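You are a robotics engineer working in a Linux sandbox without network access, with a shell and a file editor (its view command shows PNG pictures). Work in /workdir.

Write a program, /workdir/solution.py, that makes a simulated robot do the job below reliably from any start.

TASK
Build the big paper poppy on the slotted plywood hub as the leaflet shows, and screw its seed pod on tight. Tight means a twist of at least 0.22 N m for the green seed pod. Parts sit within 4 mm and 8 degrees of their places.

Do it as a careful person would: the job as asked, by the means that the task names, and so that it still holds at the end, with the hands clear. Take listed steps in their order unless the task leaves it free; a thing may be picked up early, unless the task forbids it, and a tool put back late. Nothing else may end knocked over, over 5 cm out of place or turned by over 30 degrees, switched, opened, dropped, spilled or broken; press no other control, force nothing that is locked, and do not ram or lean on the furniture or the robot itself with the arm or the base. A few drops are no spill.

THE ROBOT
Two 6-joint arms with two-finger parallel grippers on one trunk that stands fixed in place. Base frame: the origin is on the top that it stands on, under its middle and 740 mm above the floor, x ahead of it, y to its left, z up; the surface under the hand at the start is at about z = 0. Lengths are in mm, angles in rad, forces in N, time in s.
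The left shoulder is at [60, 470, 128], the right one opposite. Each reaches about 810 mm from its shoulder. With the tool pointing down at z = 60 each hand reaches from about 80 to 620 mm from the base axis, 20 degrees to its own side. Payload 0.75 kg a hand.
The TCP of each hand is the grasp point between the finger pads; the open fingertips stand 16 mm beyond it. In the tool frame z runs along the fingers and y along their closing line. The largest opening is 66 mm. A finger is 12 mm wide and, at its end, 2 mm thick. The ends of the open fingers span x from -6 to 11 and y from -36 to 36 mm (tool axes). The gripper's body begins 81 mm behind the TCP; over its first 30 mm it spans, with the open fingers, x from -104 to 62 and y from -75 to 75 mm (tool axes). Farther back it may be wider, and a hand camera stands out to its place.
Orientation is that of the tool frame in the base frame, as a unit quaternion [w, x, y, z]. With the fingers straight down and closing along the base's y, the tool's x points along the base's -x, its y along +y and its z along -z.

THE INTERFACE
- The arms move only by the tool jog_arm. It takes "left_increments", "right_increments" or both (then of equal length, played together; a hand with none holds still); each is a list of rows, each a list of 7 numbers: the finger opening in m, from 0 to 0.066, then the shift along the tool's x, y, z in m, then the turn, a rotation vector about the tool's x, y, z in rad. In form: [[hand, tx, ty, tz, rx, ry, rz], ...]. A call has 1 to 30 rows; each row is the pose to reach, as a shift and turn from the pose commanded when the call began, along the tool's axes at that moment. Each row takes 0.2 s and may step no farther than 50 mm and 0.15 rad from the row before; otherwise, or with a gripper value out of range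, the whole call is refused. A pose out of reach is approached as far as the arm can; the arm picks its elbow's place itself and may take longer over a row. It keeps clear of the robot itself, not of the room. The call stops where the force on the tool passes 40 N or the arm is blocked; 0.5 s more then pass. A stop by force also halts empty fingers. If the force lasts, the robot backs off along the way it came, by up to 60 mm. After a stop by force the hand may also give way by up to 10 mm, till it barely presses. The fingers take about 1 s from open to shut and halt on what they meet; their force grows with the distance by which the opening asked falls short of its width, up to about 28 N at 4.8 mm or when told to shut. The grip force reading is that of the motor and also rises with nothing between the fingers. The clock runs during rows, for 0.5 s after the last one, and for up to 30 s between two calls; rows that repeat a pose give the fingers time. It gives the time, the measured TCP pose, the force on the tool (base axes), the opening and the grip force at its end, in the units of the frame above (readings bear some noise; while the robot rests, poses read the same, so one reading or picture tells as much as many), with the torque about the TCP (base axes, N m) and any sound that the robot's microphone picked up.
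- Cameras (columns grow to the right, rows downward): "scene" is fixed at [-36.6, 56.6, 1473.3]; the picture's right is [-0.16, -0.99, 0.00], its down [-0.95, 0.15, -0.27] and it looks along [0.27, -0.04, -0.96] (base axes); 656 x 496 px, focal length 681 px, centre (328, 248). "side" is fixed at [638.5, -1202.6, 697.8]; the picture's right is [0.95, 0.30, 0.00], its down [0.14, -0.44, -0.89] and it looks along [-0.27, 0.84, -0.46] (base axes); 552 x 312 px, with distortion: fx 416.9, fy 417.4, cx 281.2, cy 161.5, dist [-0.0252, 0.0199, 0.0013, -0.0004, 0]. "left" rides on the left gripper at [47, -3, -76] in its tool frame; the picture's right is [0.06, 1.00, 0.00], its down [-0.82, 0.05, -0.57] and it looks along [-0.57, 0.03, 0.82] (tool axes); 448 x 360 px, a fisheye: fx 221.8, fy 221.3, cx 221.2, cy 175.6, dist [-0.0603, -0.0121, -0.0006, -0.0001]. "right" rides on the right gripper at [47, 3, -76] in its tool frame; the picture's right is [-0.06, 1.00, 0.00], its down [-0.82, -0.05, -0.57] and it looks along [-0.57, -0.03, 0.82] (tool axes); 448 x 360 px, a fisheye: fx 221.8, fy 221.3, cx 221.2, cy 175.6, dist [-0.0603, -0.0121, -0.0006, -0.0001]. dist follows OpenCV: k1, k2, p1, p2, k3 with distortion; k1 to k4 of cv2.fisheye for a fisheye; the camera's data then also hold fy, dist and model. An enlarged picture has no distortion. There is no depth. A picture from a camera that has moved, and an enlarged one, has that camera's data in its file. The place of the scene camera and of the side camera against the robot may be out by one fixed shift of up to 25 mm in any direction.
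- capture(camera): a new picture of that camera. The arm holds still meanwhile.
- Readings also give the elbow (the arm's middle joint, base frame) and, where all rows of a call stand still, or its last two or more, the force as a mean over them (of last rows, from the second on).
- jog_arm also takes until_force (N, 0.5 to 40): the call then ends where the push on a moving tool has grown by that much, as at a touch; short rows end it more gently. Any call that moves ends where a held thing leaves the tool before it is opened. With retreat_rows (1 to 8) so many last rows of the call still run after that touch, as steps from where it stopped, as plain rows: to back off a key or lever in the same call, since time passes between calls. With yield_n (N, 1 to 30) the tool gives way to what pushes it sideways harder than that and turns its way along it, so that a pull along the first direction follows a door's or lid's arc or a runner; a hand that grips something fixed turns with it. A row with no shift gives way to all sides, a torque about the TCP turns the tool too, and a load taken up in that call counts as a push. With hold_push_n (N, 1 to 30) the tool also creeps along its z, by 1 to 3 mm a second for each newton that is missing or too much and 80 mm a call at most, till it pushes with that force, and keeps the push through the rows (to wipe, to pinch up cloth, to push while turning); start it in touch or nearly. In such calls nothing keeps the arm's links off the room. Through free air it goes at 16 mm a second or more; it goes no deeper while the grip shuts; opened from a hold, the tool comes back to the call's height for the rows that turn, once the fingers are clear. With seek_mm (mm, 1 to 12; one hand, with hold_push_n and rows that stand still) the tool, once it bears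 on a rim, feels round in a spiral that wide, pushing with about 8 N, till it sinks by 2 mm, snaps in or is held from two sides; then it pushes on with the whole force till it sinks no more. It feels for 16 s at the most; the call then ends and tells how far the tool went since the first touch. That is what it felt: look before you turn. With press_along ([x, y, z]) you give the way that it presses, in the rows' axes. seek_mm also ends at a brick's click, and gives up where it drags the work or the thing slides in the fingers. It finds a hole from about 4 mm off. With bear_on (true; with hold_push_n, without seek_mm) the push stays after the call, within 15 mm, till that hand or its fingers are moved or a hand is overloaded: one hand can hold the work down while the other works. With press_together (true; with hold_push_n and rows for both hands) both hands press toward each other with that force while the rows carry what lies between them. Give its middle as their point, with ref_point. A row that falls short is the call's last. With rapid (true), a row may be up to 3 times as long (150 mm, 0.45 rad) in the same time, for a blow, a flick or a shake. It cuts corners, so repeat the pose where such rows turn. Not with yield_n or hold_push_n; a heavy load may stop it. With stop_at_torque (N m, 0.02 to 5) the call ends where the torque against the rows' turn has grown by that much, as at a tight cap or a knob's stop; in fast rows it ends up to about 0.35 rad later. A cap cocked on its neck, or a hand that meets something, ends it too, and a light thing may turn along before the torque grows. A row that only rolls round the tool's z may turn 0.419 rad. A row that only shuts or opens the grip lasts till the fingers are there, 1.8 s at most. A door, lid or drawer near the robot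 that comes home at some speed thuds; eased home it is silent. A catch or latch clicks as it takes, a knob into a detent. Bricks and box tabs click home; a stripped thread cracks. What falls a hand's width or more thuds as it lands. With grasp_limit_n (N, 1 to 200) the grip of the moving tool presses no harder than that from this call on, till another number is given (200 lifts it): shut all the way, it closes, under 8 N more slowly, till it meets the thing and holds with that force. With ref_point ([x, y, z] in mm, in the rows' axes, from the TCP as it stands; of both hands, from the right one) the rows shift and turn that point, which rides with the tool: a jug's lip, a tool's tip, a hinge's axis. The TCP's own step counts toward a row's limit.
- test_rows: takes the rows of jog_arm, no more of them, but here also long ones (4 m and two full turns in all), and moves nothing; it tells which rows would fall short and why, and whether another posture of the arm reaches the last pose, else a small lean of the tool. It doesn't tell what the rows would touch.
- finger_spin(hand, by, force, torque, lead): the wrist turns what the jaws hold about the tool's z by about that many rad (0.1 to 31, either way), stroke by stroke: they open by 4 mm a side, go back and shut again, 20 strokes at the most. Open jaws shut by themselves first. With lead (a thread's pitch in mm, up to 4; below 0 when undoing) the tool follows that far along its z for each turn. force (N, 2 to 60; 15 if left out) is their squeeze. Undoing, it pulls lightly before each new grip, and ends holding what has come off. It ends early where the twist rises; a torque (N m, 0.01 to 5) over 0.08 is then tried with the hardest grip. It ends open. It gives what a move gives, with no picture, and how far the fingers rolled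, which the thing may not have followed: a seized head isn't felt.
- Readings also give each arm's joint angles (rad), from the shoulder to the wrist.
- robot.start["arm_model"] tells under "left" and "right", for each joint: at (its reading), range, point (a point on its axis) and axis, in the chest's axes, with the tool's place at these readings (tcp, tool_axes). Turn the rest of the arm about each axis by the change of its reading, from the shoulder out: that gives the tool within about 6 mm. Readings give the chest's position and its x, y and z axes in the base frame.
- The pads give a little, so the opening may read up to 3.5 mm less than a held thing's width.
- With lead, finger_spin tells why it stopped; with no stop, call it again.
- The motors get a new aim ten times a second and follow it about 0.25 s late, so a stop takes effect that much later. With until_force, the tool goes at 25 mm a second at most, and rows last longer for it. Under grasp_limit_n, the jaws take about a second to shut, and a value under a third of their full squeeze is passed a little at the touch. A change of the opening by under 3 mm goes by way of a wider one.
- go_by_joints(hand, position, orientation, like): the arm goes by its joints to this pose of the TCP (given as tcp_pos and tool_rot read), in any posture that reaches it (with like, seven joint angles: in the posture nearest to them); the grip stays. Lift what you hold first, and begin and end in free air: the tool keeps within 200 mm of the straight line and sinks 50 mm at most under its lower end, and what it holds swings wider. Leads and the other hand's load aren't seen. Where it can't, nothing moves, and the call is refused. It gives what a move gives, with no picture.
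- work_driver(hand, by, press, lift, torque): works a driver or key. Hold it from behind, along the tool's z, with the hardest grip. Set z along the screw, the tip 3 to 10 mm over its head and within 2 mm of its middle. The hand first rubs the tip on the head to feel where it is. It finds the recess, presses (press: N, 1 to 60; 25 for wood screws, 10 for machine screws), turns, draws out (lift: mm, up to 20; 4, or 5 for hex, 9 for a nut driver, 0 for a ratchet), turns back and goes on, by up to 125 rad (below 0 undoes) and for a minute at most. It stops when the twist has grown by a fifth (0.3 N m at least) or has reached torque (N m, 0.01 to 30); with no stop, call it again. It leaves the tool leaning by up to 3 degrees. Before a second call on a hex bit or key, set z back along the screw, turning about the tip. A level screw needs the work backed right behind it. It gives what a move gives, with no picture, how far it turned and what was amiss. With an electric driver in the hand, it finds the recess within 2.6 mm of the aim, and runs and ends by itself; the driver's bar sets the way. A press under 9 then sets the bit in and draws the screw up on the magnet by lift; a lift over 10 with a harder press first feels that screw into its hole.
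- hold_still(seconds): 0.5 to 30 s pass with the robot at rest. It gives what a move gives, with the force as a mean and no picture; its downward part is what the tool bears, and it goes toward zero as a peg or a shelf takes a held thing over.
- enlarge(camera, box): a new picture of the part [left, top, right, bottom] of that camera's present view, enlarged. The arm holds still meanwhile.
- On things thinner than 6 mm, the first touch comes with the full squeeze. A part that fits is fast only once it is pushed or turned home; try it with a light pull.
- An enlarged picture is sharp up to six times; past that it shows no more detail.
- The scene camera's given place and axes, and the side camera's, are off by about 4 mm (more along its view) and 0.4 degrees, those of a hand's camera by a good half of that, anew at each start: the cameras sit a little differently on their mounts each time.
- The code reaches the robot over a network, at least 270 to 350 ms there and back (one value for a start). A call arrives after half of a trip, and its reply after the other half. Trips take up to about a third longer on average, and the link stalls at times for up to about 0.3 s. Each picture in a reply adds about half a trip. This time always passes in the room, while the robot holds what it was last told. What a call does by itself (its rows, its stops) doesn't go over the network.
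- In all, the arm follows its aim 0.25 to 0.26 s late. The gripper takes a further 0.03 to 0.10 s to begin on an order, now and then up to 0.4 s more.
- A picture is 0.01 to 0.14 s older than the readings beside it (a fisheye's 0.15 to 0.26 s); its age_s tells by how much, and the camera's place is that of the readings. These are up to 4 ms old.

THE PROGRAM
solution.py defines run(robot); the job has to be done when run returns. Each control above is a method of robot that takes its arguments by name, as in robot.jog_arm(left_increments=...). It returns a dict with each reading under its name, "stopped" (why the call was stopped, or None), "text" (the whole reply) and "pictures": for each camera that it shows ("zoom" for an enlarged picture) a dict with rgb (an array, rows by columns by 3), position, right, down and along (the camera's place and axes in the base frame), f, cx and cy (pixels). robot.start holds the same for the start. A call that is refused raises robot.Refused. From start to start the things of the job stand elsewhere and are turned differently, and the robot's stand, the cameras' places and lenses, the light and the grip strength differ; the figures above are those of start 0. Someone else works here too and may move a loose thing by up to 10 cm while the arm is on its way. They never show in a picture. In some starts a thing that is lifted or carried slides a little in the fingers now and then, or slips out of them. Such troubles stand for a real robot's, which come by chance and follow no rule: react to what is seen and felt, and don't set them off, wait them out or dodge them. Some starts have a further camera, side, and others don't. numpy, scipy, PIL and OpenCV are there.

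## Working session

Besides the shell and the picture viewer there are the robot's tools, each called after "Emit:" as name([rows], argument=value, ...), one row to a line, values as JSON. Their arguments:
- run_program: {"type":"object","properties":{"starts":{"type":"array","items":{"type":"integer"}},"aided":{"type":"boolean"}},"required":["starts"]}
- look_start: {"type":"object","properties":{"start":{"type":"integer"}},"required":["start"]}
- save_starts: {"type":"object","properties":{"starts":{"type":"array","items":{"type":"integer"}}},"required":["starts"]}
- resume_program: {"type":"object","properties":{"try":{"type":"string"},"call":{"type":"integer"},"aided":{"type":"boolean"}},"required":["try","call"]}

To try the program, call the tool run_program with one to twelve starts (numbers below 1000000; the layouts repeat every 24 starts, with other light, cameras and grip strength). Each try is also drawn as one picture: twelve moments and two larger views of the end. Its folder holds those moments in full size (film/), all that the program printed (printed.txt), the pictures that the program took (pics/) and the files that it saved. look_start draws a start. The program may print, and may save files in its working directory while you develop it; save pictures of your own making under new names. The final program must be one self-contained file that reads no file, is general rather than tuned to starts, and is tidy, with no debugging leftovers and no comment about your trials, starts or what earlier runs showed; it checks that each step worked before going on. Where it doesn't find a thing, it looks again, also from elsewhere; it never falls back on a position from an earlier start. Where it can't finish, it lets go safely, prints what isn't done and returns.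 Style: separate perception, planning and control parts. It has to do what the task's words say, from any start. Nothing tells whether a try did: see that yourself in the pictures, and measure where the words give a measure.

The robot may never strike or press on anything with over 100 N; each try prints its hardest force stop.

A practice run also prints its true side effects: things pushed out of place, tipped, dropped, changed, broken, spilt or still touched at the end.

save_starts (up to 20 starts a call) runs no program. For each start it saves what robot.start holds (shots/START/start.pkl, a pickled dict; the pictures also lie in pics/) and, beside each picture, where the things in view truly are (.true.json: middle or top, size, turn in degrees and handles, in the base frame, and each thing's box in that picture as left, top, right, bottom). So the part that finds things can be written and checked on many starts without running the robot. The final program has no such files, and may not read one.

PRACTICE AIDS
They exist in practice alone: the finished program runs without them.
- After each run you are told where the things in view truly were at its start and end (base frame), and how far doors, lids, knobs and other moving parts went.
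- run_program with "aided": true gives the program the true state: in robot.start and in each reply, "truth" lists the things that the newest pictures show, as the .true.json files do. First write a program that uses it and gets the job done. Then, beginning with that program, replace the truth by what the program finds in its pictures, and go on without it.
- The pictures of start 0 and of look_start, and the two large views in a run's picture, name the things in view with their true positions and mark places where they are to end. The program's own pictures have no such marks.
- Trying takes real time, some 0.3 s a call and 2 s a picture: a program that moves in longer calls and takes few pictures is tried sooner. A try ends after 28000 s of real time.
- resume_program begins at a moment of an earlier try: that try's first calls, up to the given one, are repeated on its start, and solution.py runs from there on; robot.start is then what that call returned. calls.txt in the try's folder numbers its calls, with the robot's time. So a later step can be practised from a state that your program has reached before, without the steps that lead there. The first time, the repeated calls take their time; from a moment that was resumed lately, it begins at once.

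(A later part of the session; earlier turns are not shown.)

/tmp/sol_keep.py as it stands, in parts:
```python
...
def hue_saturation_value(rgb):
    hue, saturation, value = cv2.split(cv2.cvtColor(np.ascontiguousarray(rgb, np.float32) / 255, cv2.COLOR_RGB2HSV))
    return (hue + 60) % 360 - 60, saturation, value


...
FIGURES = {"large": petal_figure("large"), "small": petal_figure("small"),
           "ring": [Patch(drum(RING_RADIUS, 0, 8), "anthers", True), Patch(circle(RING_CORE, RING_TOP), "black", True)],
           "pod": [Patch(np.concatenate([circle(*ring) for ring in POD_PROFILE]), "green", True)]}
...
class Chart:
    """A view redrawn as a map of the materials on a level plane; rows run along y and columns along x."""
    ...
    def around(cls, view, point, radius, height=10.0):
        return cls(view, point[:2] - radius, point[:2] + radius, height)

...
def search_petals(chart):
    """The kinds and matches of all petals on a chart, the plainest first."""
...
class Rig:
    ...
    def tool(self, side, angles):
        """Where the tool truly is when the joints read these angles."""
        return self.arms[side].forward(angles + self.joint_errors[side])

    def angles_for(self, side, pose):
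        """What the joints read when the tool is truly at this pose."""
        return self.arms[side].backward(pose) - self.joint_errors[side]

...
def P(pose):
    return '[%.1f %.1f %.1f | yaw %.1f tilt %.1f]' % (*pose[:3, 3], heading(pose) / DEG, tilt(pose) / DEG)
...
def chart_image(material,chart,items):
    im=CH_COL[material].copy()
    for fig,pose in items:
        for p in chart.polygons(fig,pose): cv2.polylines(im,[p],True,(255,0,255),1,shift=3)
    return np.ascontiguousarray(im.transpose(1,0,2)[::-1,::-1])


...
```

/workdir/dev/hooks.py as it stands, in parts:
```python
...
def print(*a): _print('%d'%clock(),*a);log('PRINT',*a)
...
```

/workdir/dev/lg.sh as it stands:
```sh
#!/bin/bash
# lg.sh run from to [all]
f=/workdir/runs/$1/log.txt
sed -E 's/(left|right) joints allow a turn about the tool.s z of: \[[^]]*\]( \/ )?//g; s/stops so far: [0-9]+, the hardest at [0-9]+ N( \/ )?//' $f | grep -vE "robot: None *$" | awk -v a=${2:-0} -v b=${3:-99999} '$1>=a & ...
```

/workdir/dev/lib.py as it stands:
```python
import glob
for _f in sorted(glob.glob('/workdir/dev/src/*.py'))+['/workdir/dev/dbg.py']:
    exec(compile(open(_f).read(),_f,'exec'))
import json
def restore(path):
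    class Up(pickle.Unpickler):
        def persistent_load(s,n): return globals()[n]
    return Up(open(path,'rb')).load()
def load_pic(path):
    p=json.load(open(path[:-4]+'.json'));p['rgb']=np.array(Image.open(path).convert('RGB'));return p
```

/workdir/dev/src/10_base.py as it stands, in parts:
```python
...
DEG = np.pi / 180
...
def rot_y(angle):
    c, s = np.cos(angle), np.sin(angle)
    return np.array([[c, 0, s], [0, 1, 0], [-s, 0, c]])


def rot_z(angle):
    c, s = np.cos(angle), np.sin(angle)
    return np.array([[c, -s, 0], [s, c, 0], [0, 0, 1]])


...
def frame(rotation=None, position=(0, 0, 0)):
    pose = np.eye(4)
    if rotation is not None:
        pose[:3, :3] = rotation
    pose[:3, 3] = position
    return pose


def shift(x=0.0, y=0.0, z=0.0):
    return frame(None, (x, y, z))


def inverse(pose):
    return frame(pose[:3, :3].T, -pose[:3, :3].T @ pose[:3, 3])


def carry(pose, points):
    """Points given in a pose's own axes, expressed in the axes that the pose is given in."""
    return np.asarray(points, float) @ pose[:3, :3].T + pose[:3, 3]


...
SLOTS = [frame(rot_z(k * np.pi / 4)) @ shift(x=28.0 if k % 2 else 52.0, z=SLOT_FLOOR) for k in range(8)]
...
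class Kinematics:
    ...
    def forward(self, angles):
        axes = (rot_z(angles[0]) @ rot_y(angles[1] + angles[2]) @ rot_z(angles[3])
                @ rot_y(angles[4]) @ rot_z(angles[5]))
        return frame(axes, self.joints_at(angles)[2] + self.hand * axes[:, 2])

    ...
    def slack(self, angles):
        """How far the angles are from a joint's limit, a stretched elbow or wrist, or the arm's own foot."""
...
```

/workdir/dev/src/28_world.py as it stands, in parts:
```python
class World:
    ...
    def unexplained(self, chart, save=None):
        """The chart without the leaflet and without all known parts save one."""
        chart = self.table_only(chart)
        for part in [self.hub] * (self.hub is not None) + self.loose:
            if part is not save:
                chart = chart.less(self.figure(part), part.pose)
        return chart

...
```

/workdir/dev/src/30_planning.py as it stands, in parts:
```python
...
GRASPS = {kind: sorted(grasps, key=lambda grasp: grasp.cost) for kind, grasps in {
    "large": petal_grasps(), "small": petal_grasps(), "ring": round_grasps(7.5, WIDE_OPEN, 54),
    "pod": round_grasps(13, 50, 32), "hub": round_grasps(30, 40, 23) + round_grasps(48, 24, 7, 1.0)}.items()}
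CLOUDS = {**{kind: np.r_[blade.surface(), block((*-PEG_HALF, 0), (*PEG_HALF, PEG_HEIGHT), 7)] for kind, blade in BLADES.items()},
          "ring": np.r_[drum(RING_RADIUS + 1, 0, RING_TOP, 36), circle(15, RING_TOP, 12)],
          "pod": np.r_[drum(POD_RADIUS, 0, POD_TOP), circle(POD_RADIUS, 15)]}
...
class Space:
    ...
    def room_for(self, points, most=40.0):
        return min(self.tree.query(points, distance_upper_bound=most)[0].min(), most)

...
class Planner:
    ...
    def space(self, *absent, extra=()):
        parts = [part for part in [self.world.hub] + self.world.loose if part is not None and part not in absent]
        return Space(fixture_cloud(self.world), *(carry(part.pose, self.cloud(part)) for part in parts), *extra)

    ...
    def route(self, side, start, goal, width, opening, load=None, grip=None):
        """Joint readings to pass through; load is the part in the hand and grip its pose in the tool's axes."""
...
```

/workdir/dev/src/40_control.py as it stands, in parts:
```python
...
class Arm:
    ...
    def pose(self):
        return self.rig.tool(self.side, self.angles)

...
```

```bash
cd /workdir/dev; ./lg.sh 026_start4 195 252 all | tail -22; echo; ./lg.sh 026_start1 940 1062 all | grep -v close_in | tail -32
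```

```text
 199   close_in [2.1, -0.5, 1.8] [0.6, 0.0, 0.9]
 201   sink [238.4  -8.6  40.9] [-0.1  0.7  2.7]
 201   let go  [-0.1  0.7  2.7]
 204 STEP call 80 fitted []
 215 SURVEY 4 missing [] hub [234.7 -9.4 0.0 | yaw -0.1 tilt 0.0]
 215 PLAN left large [106.8 122.9 2.2 | yaw 140.0 tilt 22.0]->4 [182.7 -9.3 4.0 | yaw 179.9 tilt 0.0] cost 0.3 lean 12
 226 PRINT Setback: a large petal isn't where it was.
 226 STEP call 88 fitted []
 239 SURVEY 5 missing [] hub [234.7 -9.4 0.0 | yaw -0.1 tilt 0.0]
 239 PLAN left large [104.6 124.7 2.2 | yaw 141.0 tilt 22.0]->6 [234.6 -61.4 4.0 | yaw -90.1 tilt 0.0] cost 0.6 lean 4
 250 PRINT Setback: a large petal isn't where it was.
 250 STEP call 96 fitted []

 958 STEP call 482 fitted ['0', '1', '2', '3', '4', '5', '6', '7', 'pod', 'ring']
 969 SURVEY 14 missing [] hub [275.9 -8.0 0.5 | yaw -31.4 tilt 0.0]
 979     f130_sight_flower sh0.91/177 [276.2 -7.6 0.4 | yaw -31.5 tilt 0.1] d (-0.1 0.1 -0.1 deg, 0.01 0.43 -0.13 mm)
 985     f131_sight_flower sh0.83/114 [276.4 -7.9 0.4 | yaw -31.5 tilt 0.1] d (0.1 -0.1 0.1 deg, 0.34 -0.12 -0.03 mm)
 985     f132_sight_fitted sh0.90/70 [276.3 -7.9 53.1 | yaw -31.5 tilt 0.7] d (-0.7 0.3 -0.0 deg, -0.08 -0.02 -1.42 mm)
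 985   pod height 2.73 [276.4 -7.9 0.4 | yaw -31.5 tilt 0.0] T[276.0 -8.0 52.0 | yaw -90.0 tilt 0.0]
 994   sink [275.3  -8.1  80.5] [1.5 0.1 1.5]
 999   gap 32.40 32.90
1000   bear_down [275.2  -8.5  80.2] [ 1.3 -0.4 16. ]
1002   roll 2.75 (0.4, 1.25) {'stop_at_torque': 0.16} stopped False j6 -0.02 Mz 0.08 [-1.9 -5.4 15. ] z 79.46
1005   roll 2.75 (0.4, 1.25) {'stop_at_torque': 0.16} stopped False j6 2.73 Mz 0.08 [ 2.   1.1 13.3] z 78.23
1012     f133_sight_flower sh0.86/89 [275.2 -9.0 0.8 | yaw -31.8 tilt 0.1] d (0.1 -0.0 -0.4 deg, -0.47 -1.59 0.37 mm)
1012     f134_sight_fitted sh0.58/45 [275.1 -8.9 52.1 | yaw -31.8 tilt 0.3] d (-0.3 0.0 -0.0 deg, -0.07 0.06 -1.39 mm)
1012   pod height 1.35 [275.2 -9.0 0.8 | yaw -31.8 tilt 0.0] T[275.0 -9.0 51.0 | yaw -44.0 tilt 0.0]
1016   gap 32.20 33.50
1017   bear_down [274.6  -9.4  79.4] [ 0.8 -1.8 15.2]
1025   roll 2.75 (0.1, 1.25) {'stop_at_torque': 0.16} stopped False j6 -0.02 Mz 0.06 [ 0.5 -0.3 14.9] z 78.64
1025    robot: stopped in row 23 (right hand): the torque grew by the amount asked; the commanded pose is now the measured one 
1031   roll 2.75 (0.1, 1.25) {'stop_at_torque': 0.16} stopped True j6 2.16 Mz -0.21 [1.3 2.6 1.4] z 77.70
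1038     f135_sight_flower sh0.79/81 [275.1 -9.1 0.7 | yaw -30.9 tilt 0.1] d (0.1 0.0 0.9 deg, 0.01 -0.13 -0.08 mm)
1038     f136_sight_fitted sh0.62/48 [275.1 -9.0 50.8 | yaw -30.9 tilt 0.2] d (-0.2 0.1 0.0 deg, -0.05 0.08 -1.25 mm)
1038   pod height 0.10 [275.1 -9.1 0.7 | yaw -30.9 tilt 0.0] T[275.0 -9.0 50.0 | yaw 35.0 tilt 0.0]
1049   gap 32.50 32.80
1051   bear_down [275.4  -8.9  78.5] [ 0.5  0.4 16. ]
1051    robot: stopped in row 2 (right hand): the torque grew by the amount asked; the commanded pose is now the measured one 
1052   roll 2.75 (0.1, 1.25) {'stop_at_torque': 0.16} stopped True j6 -2.73 Mz -0.23 [1.1 2.5 2.7] z 78.47
1054   bear_down [275.5  -8.9  78.5] [-0.5 -1.5 15.2]
1056   roll 0.16 (0.03,) {} stopped False j6 -2.60 Mz 0.56 [ 0.5 -0.2 16.3] z 77.97
1060   roll -0.16 () {} stopped False j6 -2.74 Mz -0.06 [ 1.4  2.3 -1. ] z 77.95
1061     f137_sight_flower sh0.79/73 [275.6 -10.2 0.4 | yaw -30.0 tilt 0.2] d (0.1 -0.1 0.9 deg, 0.96 -0.69 -0.25 mm)
1061     f138_sight_fitted sh0.54/42 [275.4 -10.2 50.7 | yaw -30.0 tilt 0.2] d (-0.2 0.2 -0.0 deg, -0.18 -0.11 0.22 mm)
1061 PRINT Setback: the seed pod isn't on the stud.
```

```bash
cd /workdir/dev; python3 m.py out 3 0.7 ../runs/026_start1/f132* ../runs/026_start1/f138* ../runs/026_start1/f136*; ls ../runs/026_start4/loose* ../runs/026_start4/pics | tail -30 | tr '\n' ' '; cat m.py
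```

```text
134_scene.json 134_scene.png 137_left.json 137_left.png 138_left.json 138_left.png 143_scene.json 143_scene.png 146_left.json 146_left.png 147_left.json 147_left.png 152_scene.json 152_scene.png 155_left.json 155_left.png 156_left.json 156_left.png 161_scene.json 161_scene.png 164_left.json 164_left.png 165_left.json 165_left.png 170_scene.json 170_scene.png 173_zoom.json 173_zoom.png 174_left.json 174_left.png #!/usr/bin/env python3
"""montage: m.py out cols scale files..."""
import sys
from PIL import Image, ImageDraw
out,cols,sc=sys.argv[1],int(sys.argv[2]),float(sys.argv[3])
ims=[Image.open(n).convert('RGB') for n in sys.argv[4:]]
ims=[i.resize((int(i.size[0]*sc),int(i.size[1]*sc)),Image.LANCZOS) for i in ims]
w=max(i.size[0] for i in ims);h=max(i.size[1] for i in ims)
W=Image.new('RGB',(w*cols,h*((len(ims)+cols-1)//cols)))
for j,i in enumerate(ims):
    ImageDraw.Draw(i).text((3,3),sys.argv[4+j].split('/')[-1][:-4],fill=(255,255,0))
    W.paste(i,((j%cols)*w,(j//cols)*h))
W.save('/workdir/v/'+out+'.png')
```

View /workdir/v/out.png

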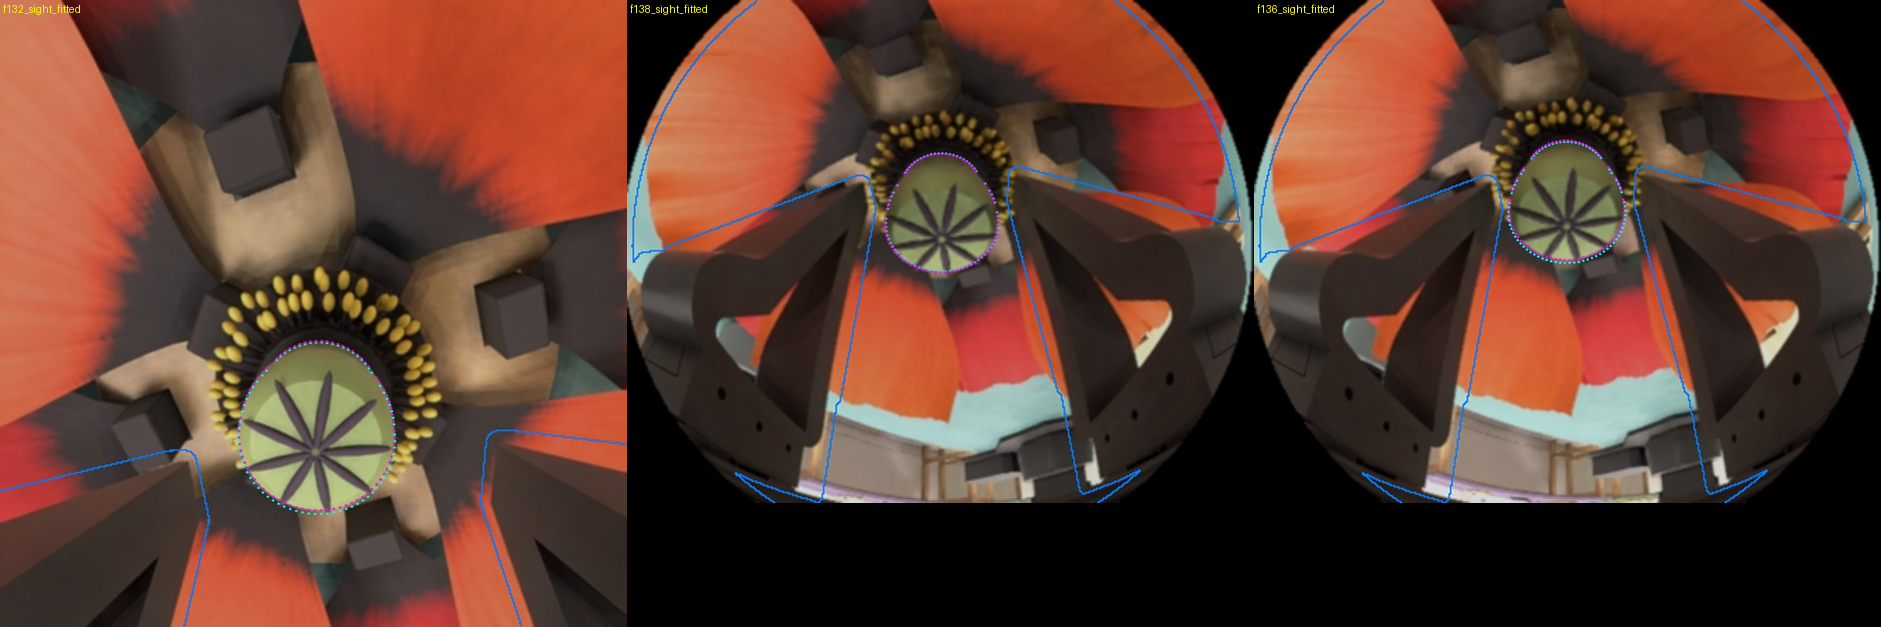

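```bash
cd /workdir/dev; ls ../runs/026_start4/loose*; cat > a_l.py <<'E'
from lib import *
import sys
v,w,p,tr=restore(sys.argv[1]);v.rgb=v.rgb.astype(np.float32)
chart=w.unexplained(Chart.around(v,p.pose[:3,3],230),p)
print([(k,round(m.score,2),P(m.pose)) for k,m in search_petals(chart)],P(p.pose))
a=np.clip(v.rgb,0,255).astype('u1');b=chart_image(chart.material,chart,[(FIGURES[p.kind],p.pose)]);b=cv2.resize(b,(448,448),interpolation=cv2.INTER_NEAREST)
a=cv2.copyMakeBorder(a,0,448-a.shape[0],0,0,cv2.BORDER_CONSTANT)
Image.fromarray(np.hstack([a,b])).save('/workdir/v/out.png')
E
python3 a_l.py $(ls ../runs/026_start4/loose* | tail -2 | head -1)
```

```text
../runs/026_start4/loose008.pkl
../runs/026_start4/loose016.pkl
[('large', np.float32(0.76), '[112.6 19.4 2.2 | yaw -36.0 tilt 22.0]')] [109.6 17.5 2.2 | yaw -36.0 tilt 22.0]
```

View /workdir/v/out.png

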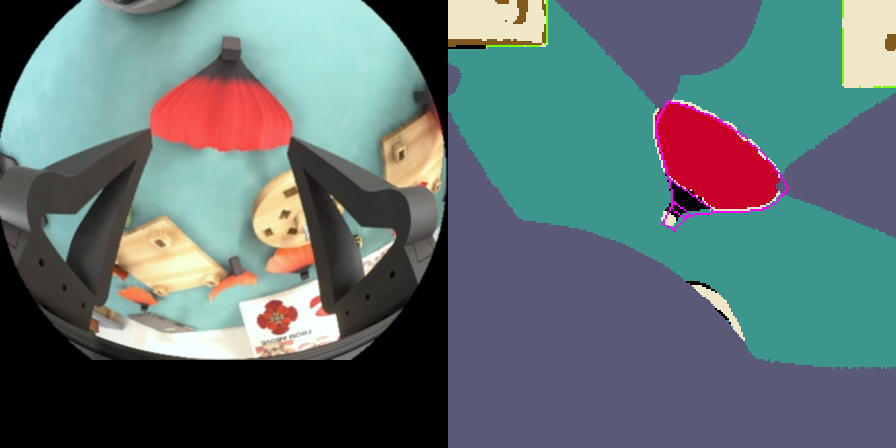

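```bash
cd /workdir/dev; python3 a_l.py ../runs/026_start4/loose016.pkl; python3 m.py out 2 1 ../v/out.png ../runs/026_start4/s05.png
```

```text
[] [104.6 124.7 2.2 | yaw 141.0 tilt 22.0]
```

View /workdir/v/out.png

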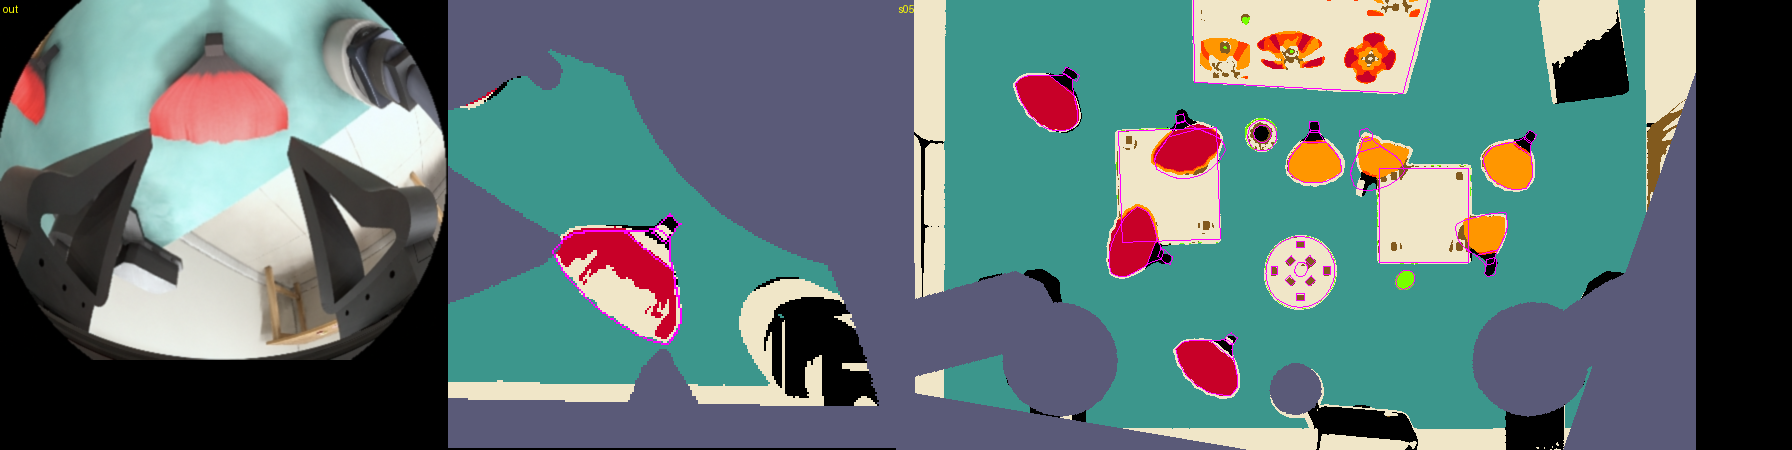

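```bash
cd /workdir/dev; cat > a_r.py <<'E'
from lib import *
v,w,p,tr=restore('../runs/026_start4/loose016.pkl');rgb=v.rgb.astype(np.float32)
h,s,val=hue_saturation_value(rgb)
for y,x in((130,220),(120,180),(100,220),(60,215),(40,214)): print((y,x),rgb[y,x].round(),h[y,x].round(),s[y,x].round(2),val[y,x].round(2))
for run,n,pose,leans in (('026_start0','0294',frame(rot_z(-123.9*DEG)@rot_y(41*DEG),(81.3,-251.6,2.2)),0),('026_start3','0361',frame(rot_z(108.5*DEG)@rot_y(41.2*DEG),(228,-625.7,4.1)),0)):
    b,st=restore(f'../runs/{run}/state{n}.pkl');k=b.rig.arms['right'];print(b.rig.joint_errors['right']/DEG)
    for g in sorted(GRASPS['small'],key=lambda g:(g.fits,g.tool[0,2])):
        t=pose@g.tool;a=b.rig.angles_for('right',t);x,y,z=carry(inverse(k.forward(a)),(*k.shoulder[:2],26))
        print(g.fits,round(np.degrees(np.arcsin(g.tool[0,2]))),a.round(2),'d %.0f slack %.2f r %.0f z %.0f'%(np.linalg.norm((x,max(abs(y)-31,0),z+54)),k.slack(a),np.linalg.norm((k.forward(a)[:3,3]-k.shoulder)[:2]),k.forward(a)[2,3]))
E
python3 a_r.py
```

```text
(130, 220) [239. 154. 152.] 2.0 0.37 0.94
(120, 180) [239. 136. 133.] 2.0 0.44 0.94
(100, 220) [240. 126. 126.] 0.0 0.48 0.94
(60, 215) [103.  94.  93.] 5.0 0.1 0.4
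(40, 214) [62. 57. 55.] 13.0 0.11 0.24
[-0.07 -0.45  0.5   1.26  0.09 -3.37]
False -4 [ 2.28 -0.34  2.94 -1.3   0.79  2.42] d 160 slack -0.10 r 204 z 34
False 12 [ 1.92 -0.45  2.82 -0.79  0.6   1.61] d 176 slack 0.03 r 206 z 36
False 28 [ 1.65 -0.37  2.67 -0.25  0.67  0.89] d 192 slack 0.17 r 209 z 35
False 44 [ 1.48 -0.21  2.51  0.01  0.88  0.54] d 208 slack 0.30 r 211 z 34
False 60 [ 1.38 -0.01  2.35  0.12  1.11  0.37] d 223 slack 0.42 r 213 z 31
True -12 [ 2.5  -0.14  2.98 -1.42  0.94 -0.31] d 148 slack -0.20 r 199 z 27
True -4 [ 2.32 -0.32  2.95 -1.3   0.8  -0.66] d 155 slack -0.14 r 200 z 30
True 4 [ 2.13 -0.42  2.9  -1.1   0.68 -1.06] d 163 slack -0.08 r 201 z 32
True 12 [ 1.95 -0.45  2.84 -0.8   0.61 -1.49] d 171 slack -0.01 r 202 z 33
True 20 [ 1.8  -0.44  2.76 -0.5   0.61 -1.9 ] d 179 slack 0.06 r 203 z 34
True 28 [ 1.67 -0.39  2.69 -0.25  0.67 -2.22] d 187 slack 0.12 r 204 z 34
True 36 [ 1.57 -0.31  2.61 -0.09  0.77 -2.44] d 195 slack 0.19 r 204 z 34
True 44 [ 1.5  -0.23  2.53  0.01  0.88 -2.59] d 203 slack 0.26 r 205 z 34
True 52 [ 1.43 -0.13  2.45  0.08  1.   -2.69] d 211 slack 0.32 r 207 z 34
True 60 [ 1.39 -0.03  2.37  0.12  1.12 -2.76] d 218 slack 0.29 r 208 z 33
[-0.22 -0.13  0.37 -0.39 -0.09  1.43]
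False -4 [ 0.01 -0.33  2.92 -1.3   0.77  2.33] d 168 slack -0.05 r 210 z 35
False 12 [-0.32 -0.43  2.8  -0.77  0.59  1.52] d 185 slack 0.07 r 213 z 37
False 28 [-0.57 -0.35  2.64 -0.22  0.68  0.81] d 202 slack 0.23 r 216 z 37
False 44 [-0.74 -0.19  2.48  0.04  0.89  0.46] d 218 slack 0.38 r 220 z 36
False 60 [-0.84 -0.    2.32  0.15  1.13  0.3 ] d 233 slack 0.51 r 222 z 35
True -12 [ 0.21 -0.14  2.96 -1.44  0.93 -0.42] d 157 slack -0.13 r 205 z 29
True -4 [ 0.05 -0.3   2.93 -1.31  0.78 -0.76] d 164 slack -0.07 r 206 z 31
True 4 [-0.13 -0.4   2.87 -1.09  0.66 -1.15] d 171 slack -0.01 r 207 z 32
True 12 [-0.29 -0.43  2.81 -0.79  0.59 -1.58] d 179 slack 0.06 r 209 z 34
True 20 [-0.43 -0.41  2.74 -0.47  0.61 -1.99] d 188 slack 0.13 r 210 z 35
True 28 [-0.55 -0.36  2.66 -0.23  0.68 -2.3 ] d 196 slack 0.20 r 211 z 36
True 36 [-0.65 -0.29  2.58 -0.07  0.78 -2.52] d 205 slack 0.27 r 213 z 36
True 44 [-0.72 -0.21  2.5   0.04  0.89 -2.66] d 213 slack 0.34 r 214 z 37
True 52 [-0.78 -0.12  2.42  0.11  1.01 -2.76] d 221 slack 0.29 r 216 z 37
True 60 [-0.83 -0.02  2.34  0.15  1.13 -2.83] d 228 slack 0.22 r 218 z 37
```

```bash
cd /workdir/dev; ./lg.sh 026_start3 745 754 all | grep held;./lg.sh 026_start3 825 830 all | grep held; f=$(./lg.sh 026_start3 745 750 all | grep held | awk '{print "../runs/026_start3/"$2".jpg"}'); g=$(./lg.sh 026_start3 825 830 all | grep held | awk '{print "../runs/026_start3/"$2".jpg"}'); python3 m.py out 3 0.65 $f $g
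```

```text
 748     f101_sight_held sh1.00/34 [207.3 -23.7 42.9 | yaw -84.0 tilt 4.5] d (0.4 3.1 -0.6 deg, -2.24 0.15 5.61 mm)
 748     f102_sight_held sh1.00/26 [207.4 -23.1 44.5 | yaw -84.1 tilt 4.5] d (-0.0 0.1 -0.2 deg, -0.54 0.17 1.75 mm)
 750     f104_sight_held sh1.00/40 [205.8 -22.1 52.6 | yaw -84.0 tilt 4.8] d (-0.5 -0.3 0.3 deg, -2.08 0.09 5.47 mm)
 750     f105_sight_held sh0.81/26 [205.7 -21.8 53.4 | yaw -84.2 tilt 4.6] d (-0.5 0.4 -0.2 deg, -0.23 -0.10 0.86 mm)
 753     f107_sight_held sh1.00/36 [205.7 -21.2 67.5 | yaw -84.1 tilt 2.6] d (-0.0 2.9 0.2 deg, -2.46 0.11 6.52 mm)
 753     f108_sight_held sh1.00/28 [205.8 -20.7 69.7 | yaw -84.1 tilt 2.5] d (0.0 -0.1 0.0 deg, -0.67 0.18 2.25 mm)
 829     f119_sight_held sh1.00/38 [196.0 64.6 34.5 | yaw 94.5 tilt 18.1] d (0.3 1.3 1.1 deg, -3.49 0.21 2.46 mm)
 829     f120_sight_held sh1.00/28 [195.9 64.3 34.7 | yaw 94.5 tilt 18.1] d (-0.2 -0.0 0.0 deg, -0.27 0.17 0.27 mm)
```

View /workdir/v/out.png

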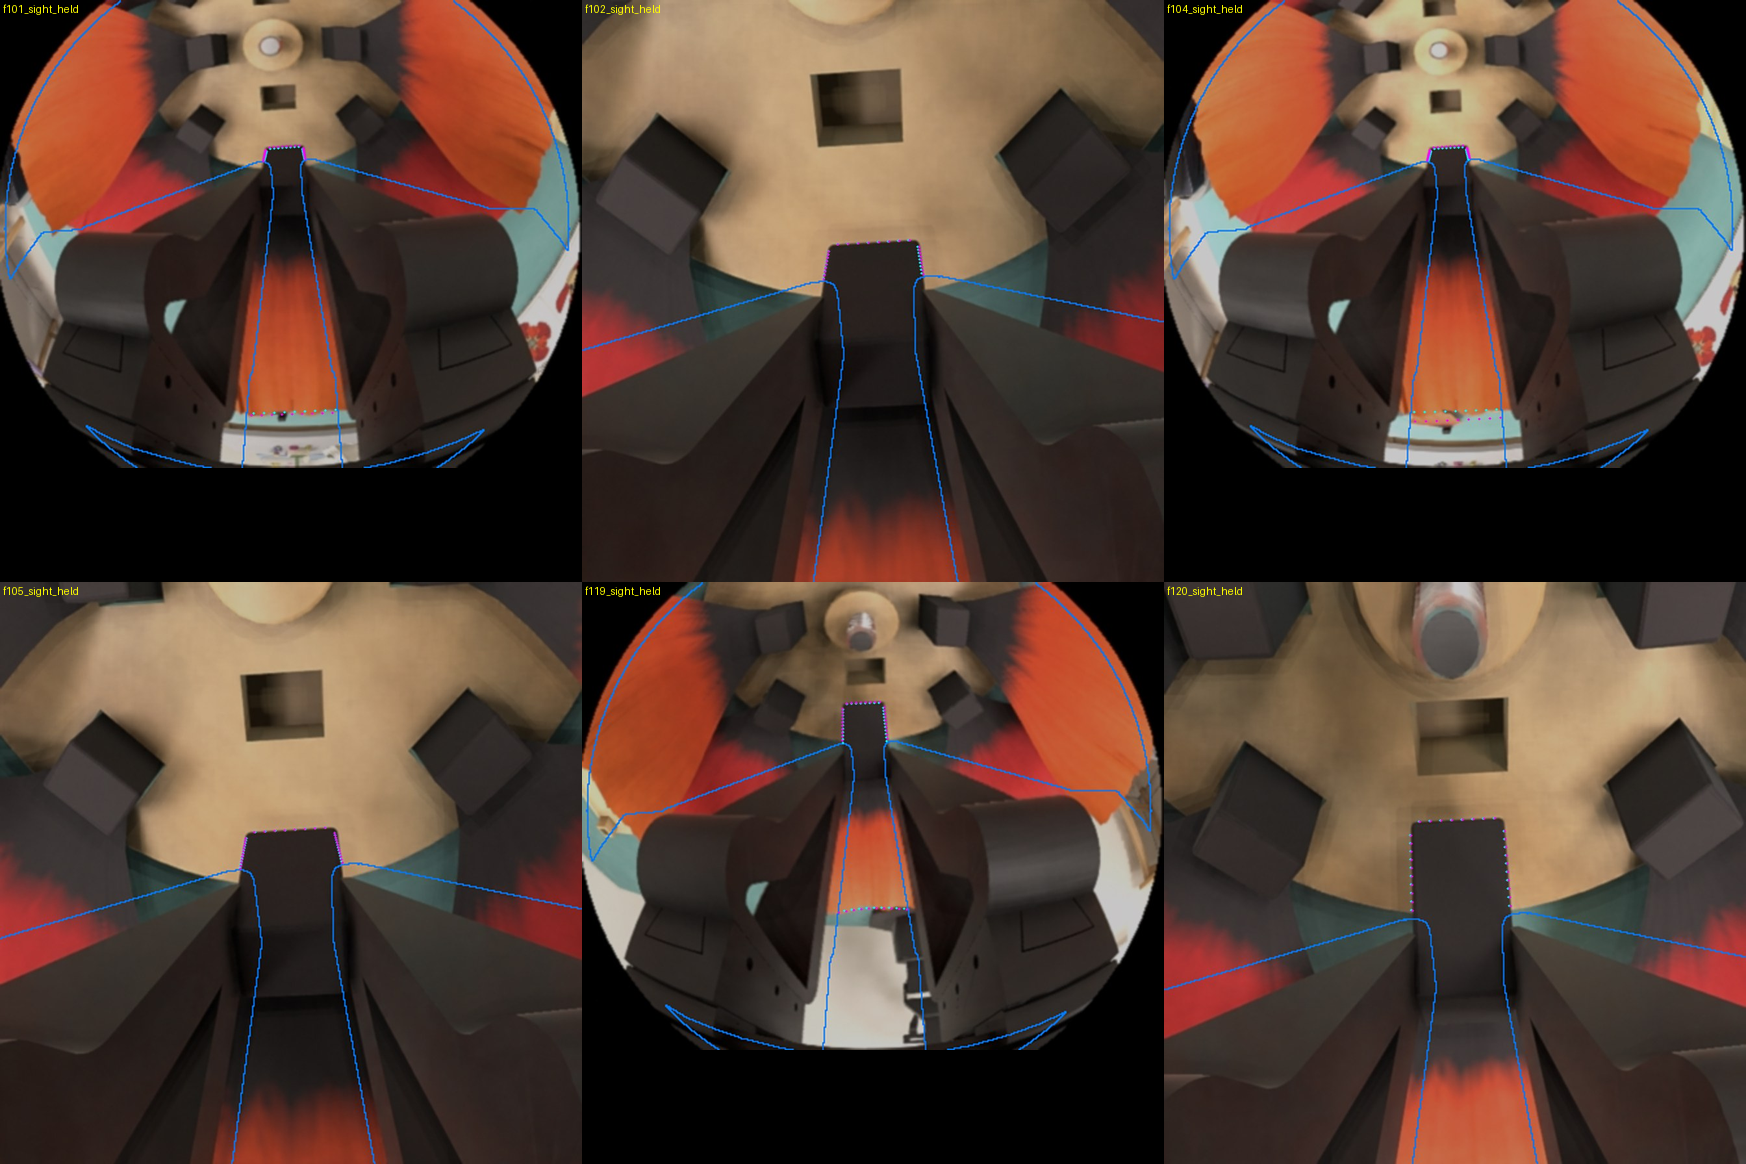

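```bash
cd /workdir/dev; ./lg.sh 026_start3 829 1070 | grep -v "close_in\|STEP\|SURVEY" | cut -c1-160 | head -60; grep -h "  grip True" ../runs/026_start*/log.txt | sed -E 's/.*True \(([^ ]*) ([^ ]*) ([^ ]*) deg, ([^ ]*) ([^ ]*) ([^ ]*) mm.*tilt ([^]]*)\] \[.*tilt ([^]]*)\]/\2 \7 \8/' | awk '{printf "%s/%s/%s ",$1,$2,$3}' | fold -w 200
```

```text
 829   grip True (-1.1 16.6 -2.0 deg, -4.22 -0.91 -1.28 mm) T[192.8 64.5 33.8 | yaw 95.0 tilt 19.0] [195.9 65.7 35.5 | yaw 94.5 tilt 18.2]
 829   offset [11.5 -1.2 29.5] kin [12.9 -1.3 30.5]
 829   onward (None, array([ 119., -187.])) grip (-1.1 16.6 -2.0 deg, -4.22 -0.91 -1.28 mm)
 829 PRINT Setback: the small petal can't be fitted as it sits in the fingers.
 833   onward (None, array([ 228., -625.])) grip (-1.1 16.6 -2.0 deg, -4.22 -0.91 -1.28 mm)
 840   grip True (1.3 -4.7 2.3 deg, 2.06 0.79 0.23 mm) T[234.8 -622.8 46.1 | yaw 111.0 tilt 38.0] [230.1 -625.2 46.5 | yaw 109.8 tilt 37.5]
 840   onward (None, array([ 228., -625.])) grip (1.3 -4.7 2.3 deg, 2.06 0.79 0.23 mm)
 846   sink [ 222.  -604.    38.2] [-2.7  3.8 20. ]
 846   let go  [-2.7  3.8 20. ]
 860 PLAN right small [228.3 -625.4 3.0 | yaw 107.7 tilt 41.3]->1 [195.9 52.7 5.0 | yaw 95.8 tilt 0.0] cost 2.2 lean 12
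 866   inspected [224.2 -629.0 3.7 | yaw 104.5 tilt 41.0] T[225.8 -626.7 3.3 | yaw 103.0 tilt 41.0]
 866 PLAN right small [224.2 -629.0 3.7 | yaw 104.5 tilt 41.0]->1 [195.9 52.7 5.0 | yaw 95.8 tilt 0.0] cost 2.2 lean 12
 878    robot: None right hand out of reach, approached as far as the arm can: row 1 (row 1: the arm would meet the robot's body; short by 5.0 mm and 0.0 rad)
 880 PRINT Setback: the right arm can't reach there.
 891 PLAN right small [224.2 -629.0 3.0 | yaw 103.3 tilt 41.3]->1 [195.9 52.7 5.0 | yaw 95.8 tilt 0.0] cost 2.7 lean 20
 899   inspected [224.0 -629.3 3.4 | yaw 103.5 tilt 41.1] T[225.8 -626.7 3.3 | yaw 103.0 tilt 41.0]
 899 PLAN right small [224.0 -629.3 3.4 | yaw 103.5 tilt 41.1]->1 [195.9 52.7 5.0 | yaw 95.8 tilt 0.0] cost 2.6 lean 20
 907   sink [ 219.8 -605.8   33.7] [-0.1 -1.9  2.2]
 908   gap 14.90 33.10
 917   grip True (-1.7 16.0 -1.4 deg, -4.49 -1.16 0.53 mm) T[186.8 64.5 34.8 | yaw 95.0 tilt 19.0] [190.9 66.0 37.0 | yaw 94.5 tilt 17.2]
 917   offset [11.5  3.9 30.2] kin [14.1  3.7 32.1]
 917   onward (None, array([ 119., -187.])) grip (-1.7 16.0 -1.4 deg, -4.49 -1.16 0.53 mm)
 917 PRINT Setback: the small petal can't be fitted as it sits in the fingers.
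 921   onward (None, array([ 224., -629.])) grip (-1.7 16.0 -1.4 deg, -4.49 -1.16 0.53 mm)
 927   grip True (0.4 0.0 0.7 deg, -0.05 0.23 0.01 mm) T[228.9 -631.6 48.4 | yaw 104.0 tilt 43.0] [224.8 -632.5 48.4 | yaw 103.2 tilt 42.1]
 927   onward (None, array([ 224., -629.])) grip (0.4 0.0 0.7 deg, -0.05 0.23 0.01 mm)
 933   sink [ 219.  -609.4   35. ] [-2.5  2.3 14.6]
 933   let go  [-2.5  2.3 14.6]
 948 PLAN right small [224.2 -629.2 3.5 | yaw 103.1 tilt 41.5]->1 [196.1 52.4 5.0 | yaw 95.9 tilt 0.0] cost 3.2 lean 12
 954   inspected [223.5 -629.0 3.7 | yaw 104.4 tilt 40.8] T[225.8 -626.7 3.3 | yaw 103.0 tilt 41.0]
 954 PLAN right small [223.5 -629.0 3.7 | yaw 104.4 tilt 40.8]->1 [196.1 52.4 5.0 | yaw 95.9 tilt 0.0] cost 3.2 lean 12
 962    robot: None right hand out of reach, approached as far as the arm can: row 1 (row 1: the arm would meet the robot's body; short by 4.0 mm and 0.0 rad)
 964 PRINT Setback: the right arm can't reach there.
 974 PLAN right small [223.5 -628.8 3.0 | yaw 102.6 tilt 41.2]->1 [196.1 52.4 5.0 | yaw 95.9 tilt 0.0] cost 3.7 lean 20
 982   inspected [223.3 -629.4 3.6 | yaw 102.8 tilt 40.9] T[225.8 -626.7 3.3 | yaw 103.0 tilt 41.0]
 982 PLAN right small [223.3 -629.4 3.6 | yaw 102.8 tilt 40.9]->1 [196.1 52.4 5.0 | yaw 95.9 tilt 0.0] cost 3.6 lean 20
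 991   sink [ 218.3 -605.3   33.3] [-0.2  0.1  1.8]
 992   gap 14.70 33.30
1001   grip True (-1.6 14.1 -1.8 deg, -4.55 -1.11 0.10 mm) T[188.7 62.0 35.8 | yaw 95.0 tilt 18.0] [191.9 63.1 37.3 | yaw 94.2 tilt 16.0]
1001   offset [ 9.1  3.3 31.1] kin [11.   3.  32.2]
1001   onward (None, array([ 119., -187.])) grip (-1.6 14.1 -1.8 deg, -4.55 -1.11 0.10 mm)
1001 PRINT Setback: the small petal can't be fitted as it sits in the fingers.
1005   onward (None, array([ 223., -629.])) grip (-1.6 14.1 -1.8 deg, -4.55 -1.11 0.10 mm)
1012   grip True (0.6 -0.6 1.2 deg, 0.17 0.33 0.07 mm) T[228.8 -629.5 49.4 | yaw 104.0 tilt 42.0] [226.1 -630.8 49.8 | yaw 103.3 tilt 41.6]
1012   onward (None, array([ 223., -629.])) grip (0.6 -0.6 1.2 deg, 0.17 0.33 0.07 mm)
1020   sink [ 219.6 -608.5   35.7] [ 0.4  1.2 13. ]
1020   let go  [ 0.4  1.2 13. ]
1034 PLAN right small [223.4 -629.0 3.2 | yaw 102.6 tilt 41.4]->1 [196.0 52.5 5.1 | yaw 95.9 tilt 0.0] cost 4.2 lean 12
1041   inspected [220.5 -631.8 3.5 | yaw 100.8 tilt 40.6] T[222.6 -629.5 3.3 | yaw 99.0 tilt 41.0]
1041 PLAN right small [220.5 -631.8 3.5 | yaw 100.8 tilt 40.6]->1 [196.0 52.5 5.1 | yaw 95.9 tilt 0.0] cost 4.2 lean 12
1052   sink [ 217.  -604.4   31.1] [-0.3  0.   2. ]
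1053   gap 14.60 32.90
1062   grip True (-1.0 15.3 -2.9 deg, -6.72 -0.76 0.56 mm) T[194.7 64.1 32.8 | yaw 96.0 tilt 18.0] [196.9 65.2 34.2 | yaw 93.7 tilt 16.8]
1062   offset [10.6 -1.9 28.2] kin [12.3 -2.1 29.3]
1062   onward (None, array([ 119., -187.])) grip (-1.0 15.3 -2.9 deg, -6.72 -0.76 0.56 mm)
1062 PRINT Setback: the small petal can't be fitted as it sits in the fingers.
1066   onward (None, array([ 221., -631.])) grip (-1.0 15.3 -2.9 deg, -6.72 -0.76 0.56 mm)
-1.6/41.0/39.4 -1.3/0.0/2.1 -2.4/2.0/2.8 -2.7/3.0/3.1 -0.2/1.0/0.8 -0.4/1.0/0.4 -3.1/1.0/1.9 -2.7/0.0/2.9 -2.3/1.0/2.3 -1.6/2.0/1.9 -1.8/1.0/1.9 -0.6/1.0/0.3 -0.5/1.0/0.7 -2.7/1.0/1.6 -0.8/1.0/1.5 -3.
2/3.0/4.7 -2.3/0.0/2.1 -1.3/0.0/2.8 0.2/0.0/1.9 0.2/42.0/41.5 -9.6/1.0/10.9 9.1/12.0/9.8 -0.9/2.0/1.1 -1.6/1.0/1.8 -0.1/3.0/1.3 -1.2/1.0/0.6 -7.7/1.0/7.9 6.8/8.0/6.8 -0.5/1.0/0.4 -3.5/1.0/3.3 -0.2/0.0
/0.1 -2.6/1.0/1.7 -1.0/0.0/3.1 -0.1/0.0/0.4 0.1/0.0/1.2 -1.3/1.0/1.5 -0.2/1.0/1.2 -2.2/1.0/2.4 -0.5/1.0/0.5 -2.2/2.0/2.2 -1.5/1.0/1.2 -4.6/0.0/4.4 -4.1/4.0/4.5 2.5/8.0/2.6 16.6/19.0/18.2 -4.7/38.0/37.
5 16.0/19.0/17.2 0.0/43.0/42.1 14.1/18.0/16.0 -0.6/42.0/41.6 15.3/18.0/16.8 -7.4/36.0/34.9 11.2/25.0/12.1 11.8/54.0/53.9 19.7/22.0/20.6 0.5/43.0/42.3 -1.7/22.0/20.7 -0.9/0.0/1.1 -1.4/0.0/1.2 0.1/2.0/1
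.3 -7.6/3.0/7.4 8.9/10.0/9.1 -0.9/1.0/1.0 1.8/3.0/2.3 0.2/0.0/0.6 -3.2/1.0/3.1 -2.2/1.0/2.1 -2.9/1.0/2.4 -3.1/0.0/3.4 -0.9/0.0/2.0 -1.1/0.0/1.3 -1.0/0.0/1.4 2.3/3.0/2.2 -3.6/2.0/3.2 4.1/5.0/4.7 -0.0/0
.0/0.5 -0.4/1.0/1.2 -2.4/1.0/2.4 9.0/14.0/9.4 7.4/9.0/7.6 -31.9/43.0/10.1 1.0/3.0/1.2 -1.6/2.0/0.5 -3.4/1.0/2.9 -2.2/0.0/2.4 1.1/0.0/1.2 -0.2/0.0/3.1 -2.6/2.0/2.5 3.9/4.0/3.9 -0.5/1.0/0.3 -1.2/1.0/0.9
 -2.5/41.0/38.6 -1.8/1.0/1.4 -1.8/2.0/0.8 -2.1/1.0/1.7 0.3/2.0/1.1 -9.2/1.0/8.3 -2.8/10.0/3.9 -0.9/0.0/2.3 -0.3/0.0/1.1 
```

```bash
cd /workdir/dev; cat > a_rt.py <<'E'
from lib import *
b,st=restore('../runs/026_start3/state0411.pkl');pl=b.planner;k=b.rig.arms['right']
part=[p for p in b.world.loose if p.kind=='small'][0];part.pose=frame(rot_z(107.8*DEG)@rot_y(40.7*DEG),(228,-625.5,3.4))
g=[g for g in GRASPS['small'] if g.fits and abs(np.degrees(np.arcsin(g.tool[0,2]))-20)<1][0]
grip=inverse(g.tool);a0=b.rig.angles_for('right',shift(z=40)@part.pose@g.tool)
goal=b.world.hub.pose@SLOTS[1]@shift(x=20,z=42)@g.tool;a1=b.rig.angles_for('right',goal)
r=pl.route('right',a0,a1,15,15,part,grip);print(np.array([a0]+r).round(2))
pts=[a0]+r
for p,q in zip(pts,pts[1:]):
    for a in np.linspace(p,q,9):
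        t=b.rig.tool('right',a);c=carry(t@grip,CLOUDS['small']);d=np.linalg.norm((c-k.shoulder)[:,:2],axis=1);i=d.argmin()
        print(t[:3,3].round(),'rmin %.0f at z %.0f'%(d[i],c[i,2]),'zmin %.0f'%c[:,2].min(),'room %.0f'%pl.space(part).room_for(c),k.slack(a).round(2))
E
python3 a_rt.py; ls ../runs/026_start3/film ../shots/3/pics; python3 - <<'E'
from PIL import Image
im=Image.open('/workdir/start0/pics/000_side.png');im.crop((60,60,400,312)).resize((1360,1008),Image.LANCZOS).save('/workdir/v/out.png')
E
```

```text
[[-0.44 -0.53  2.65 -0.36  0.81 -2.12]
 [-0.44 -0.65  2.5  -0.3   1.05 -2.22]
 [ 1.28  0.51  1.2   0.15  1.11 -0.46]
 [ 1.28  0.54  1.3   0.16  0.98 -0.48]]
[ 221. -603.   73.] rmin 112 at z 67 zmin 39 room 35 0.22
[ 221. -603.   80.] rmin 113 at z 74 zmin 46 room 40 0.24
[ 222. -604.   87.] rmin 114 at z 81 zmin 53 room 40 0.26
[ 222. -604.   94.] rmin 114 at z 88 zmin 60 room 40 0.28
[ 222. -604.  101.] rmin 115 at z 95 zmin 68 room 40 0.29
[ 222. -604.  108.] rmin 114 at z 102 zmin 75 room 40 0.31
[ 222. -604.  116.] rmin 114 at z 110 zmin 82 room 40 0.33
[ 221. -603.  123.] rmin 113 at z 117 zmin 89 room 40 0.35
[ 221. -603.  130.] rmin 112 at z 124 zmin 96 room 40 0.37
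[ 221. -603.  130.] rmin 112 at z 124 zmin 96 room 40 0.37
[ 290. -566.  150.] rmin 161 at z 142 zmin 114 room 40 0.53
[ 351. -506.  164.] rmin 221 at z 158 zmin 127 room 40 0.66
[ 396. -424.  172.] rmin 288 at z 171 zmin 134 room 40 0.67
[ 418. -325.  175.] rmin 353 at z 170 zmin 136 room 40 0.68
[ 410. -217.  171.] rmin 416 at z 170 zmin 132 room 40 0.68
[ 370. -108.  163.] rmin 468 at z 157 zmin 123 room 40 0.69
[297.  -8. 149.] rmin 511 at z 143 zmin 109 room 23 0.7
[195.  72. 130.] rmin 551 at z 92 zmin 92 room 40 0.71
[195.  72. 130.] rmin 551 at z 92 zmin 92 room 40 0.71
[195.  72. 124.] rmin 552 at z 119 zmin 86 room 40 0.69
[195.  72. 119.] rmin 552 at z 113 zmin 80 room 40 0.67
[195.  73. 113.] rmin 552 at z 108 zmin 75 room 40 0.66
[195.  73. 108.] rmin 552 at z 102 zmin 69 room 37 0.64
[195.  73. 102.] rmin 552 at z 97 zmin 64 room 33 0.63
[195.  72.  96.] rmin 552 at z 91 zmin 58 room 28 0.61
[195.  72.  91.] rmin 552 at z 86 zmin 53 room 25 0.6
[195.  72.  85.] rmin 551 at z 47 zmin 47 room 22 0.58
../runs/026_start3/film:
00_0s.png
01_54s.png
02_118s.png
03_179s.png
04_269s.png
05_402s.png
06_578s.png
07_692s.png
08_800s.png
09_892s.png
10_1035s.png
11_1211s.png

../shots/3/pics:
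000_left.json
000_left.png
000_left.true.json
000_right.json
000_right.png
000_right.true.json
000_scene.json
000_scene.png
000_scene.true.json
000_side.json
000_side.png
000_side.true.json
```

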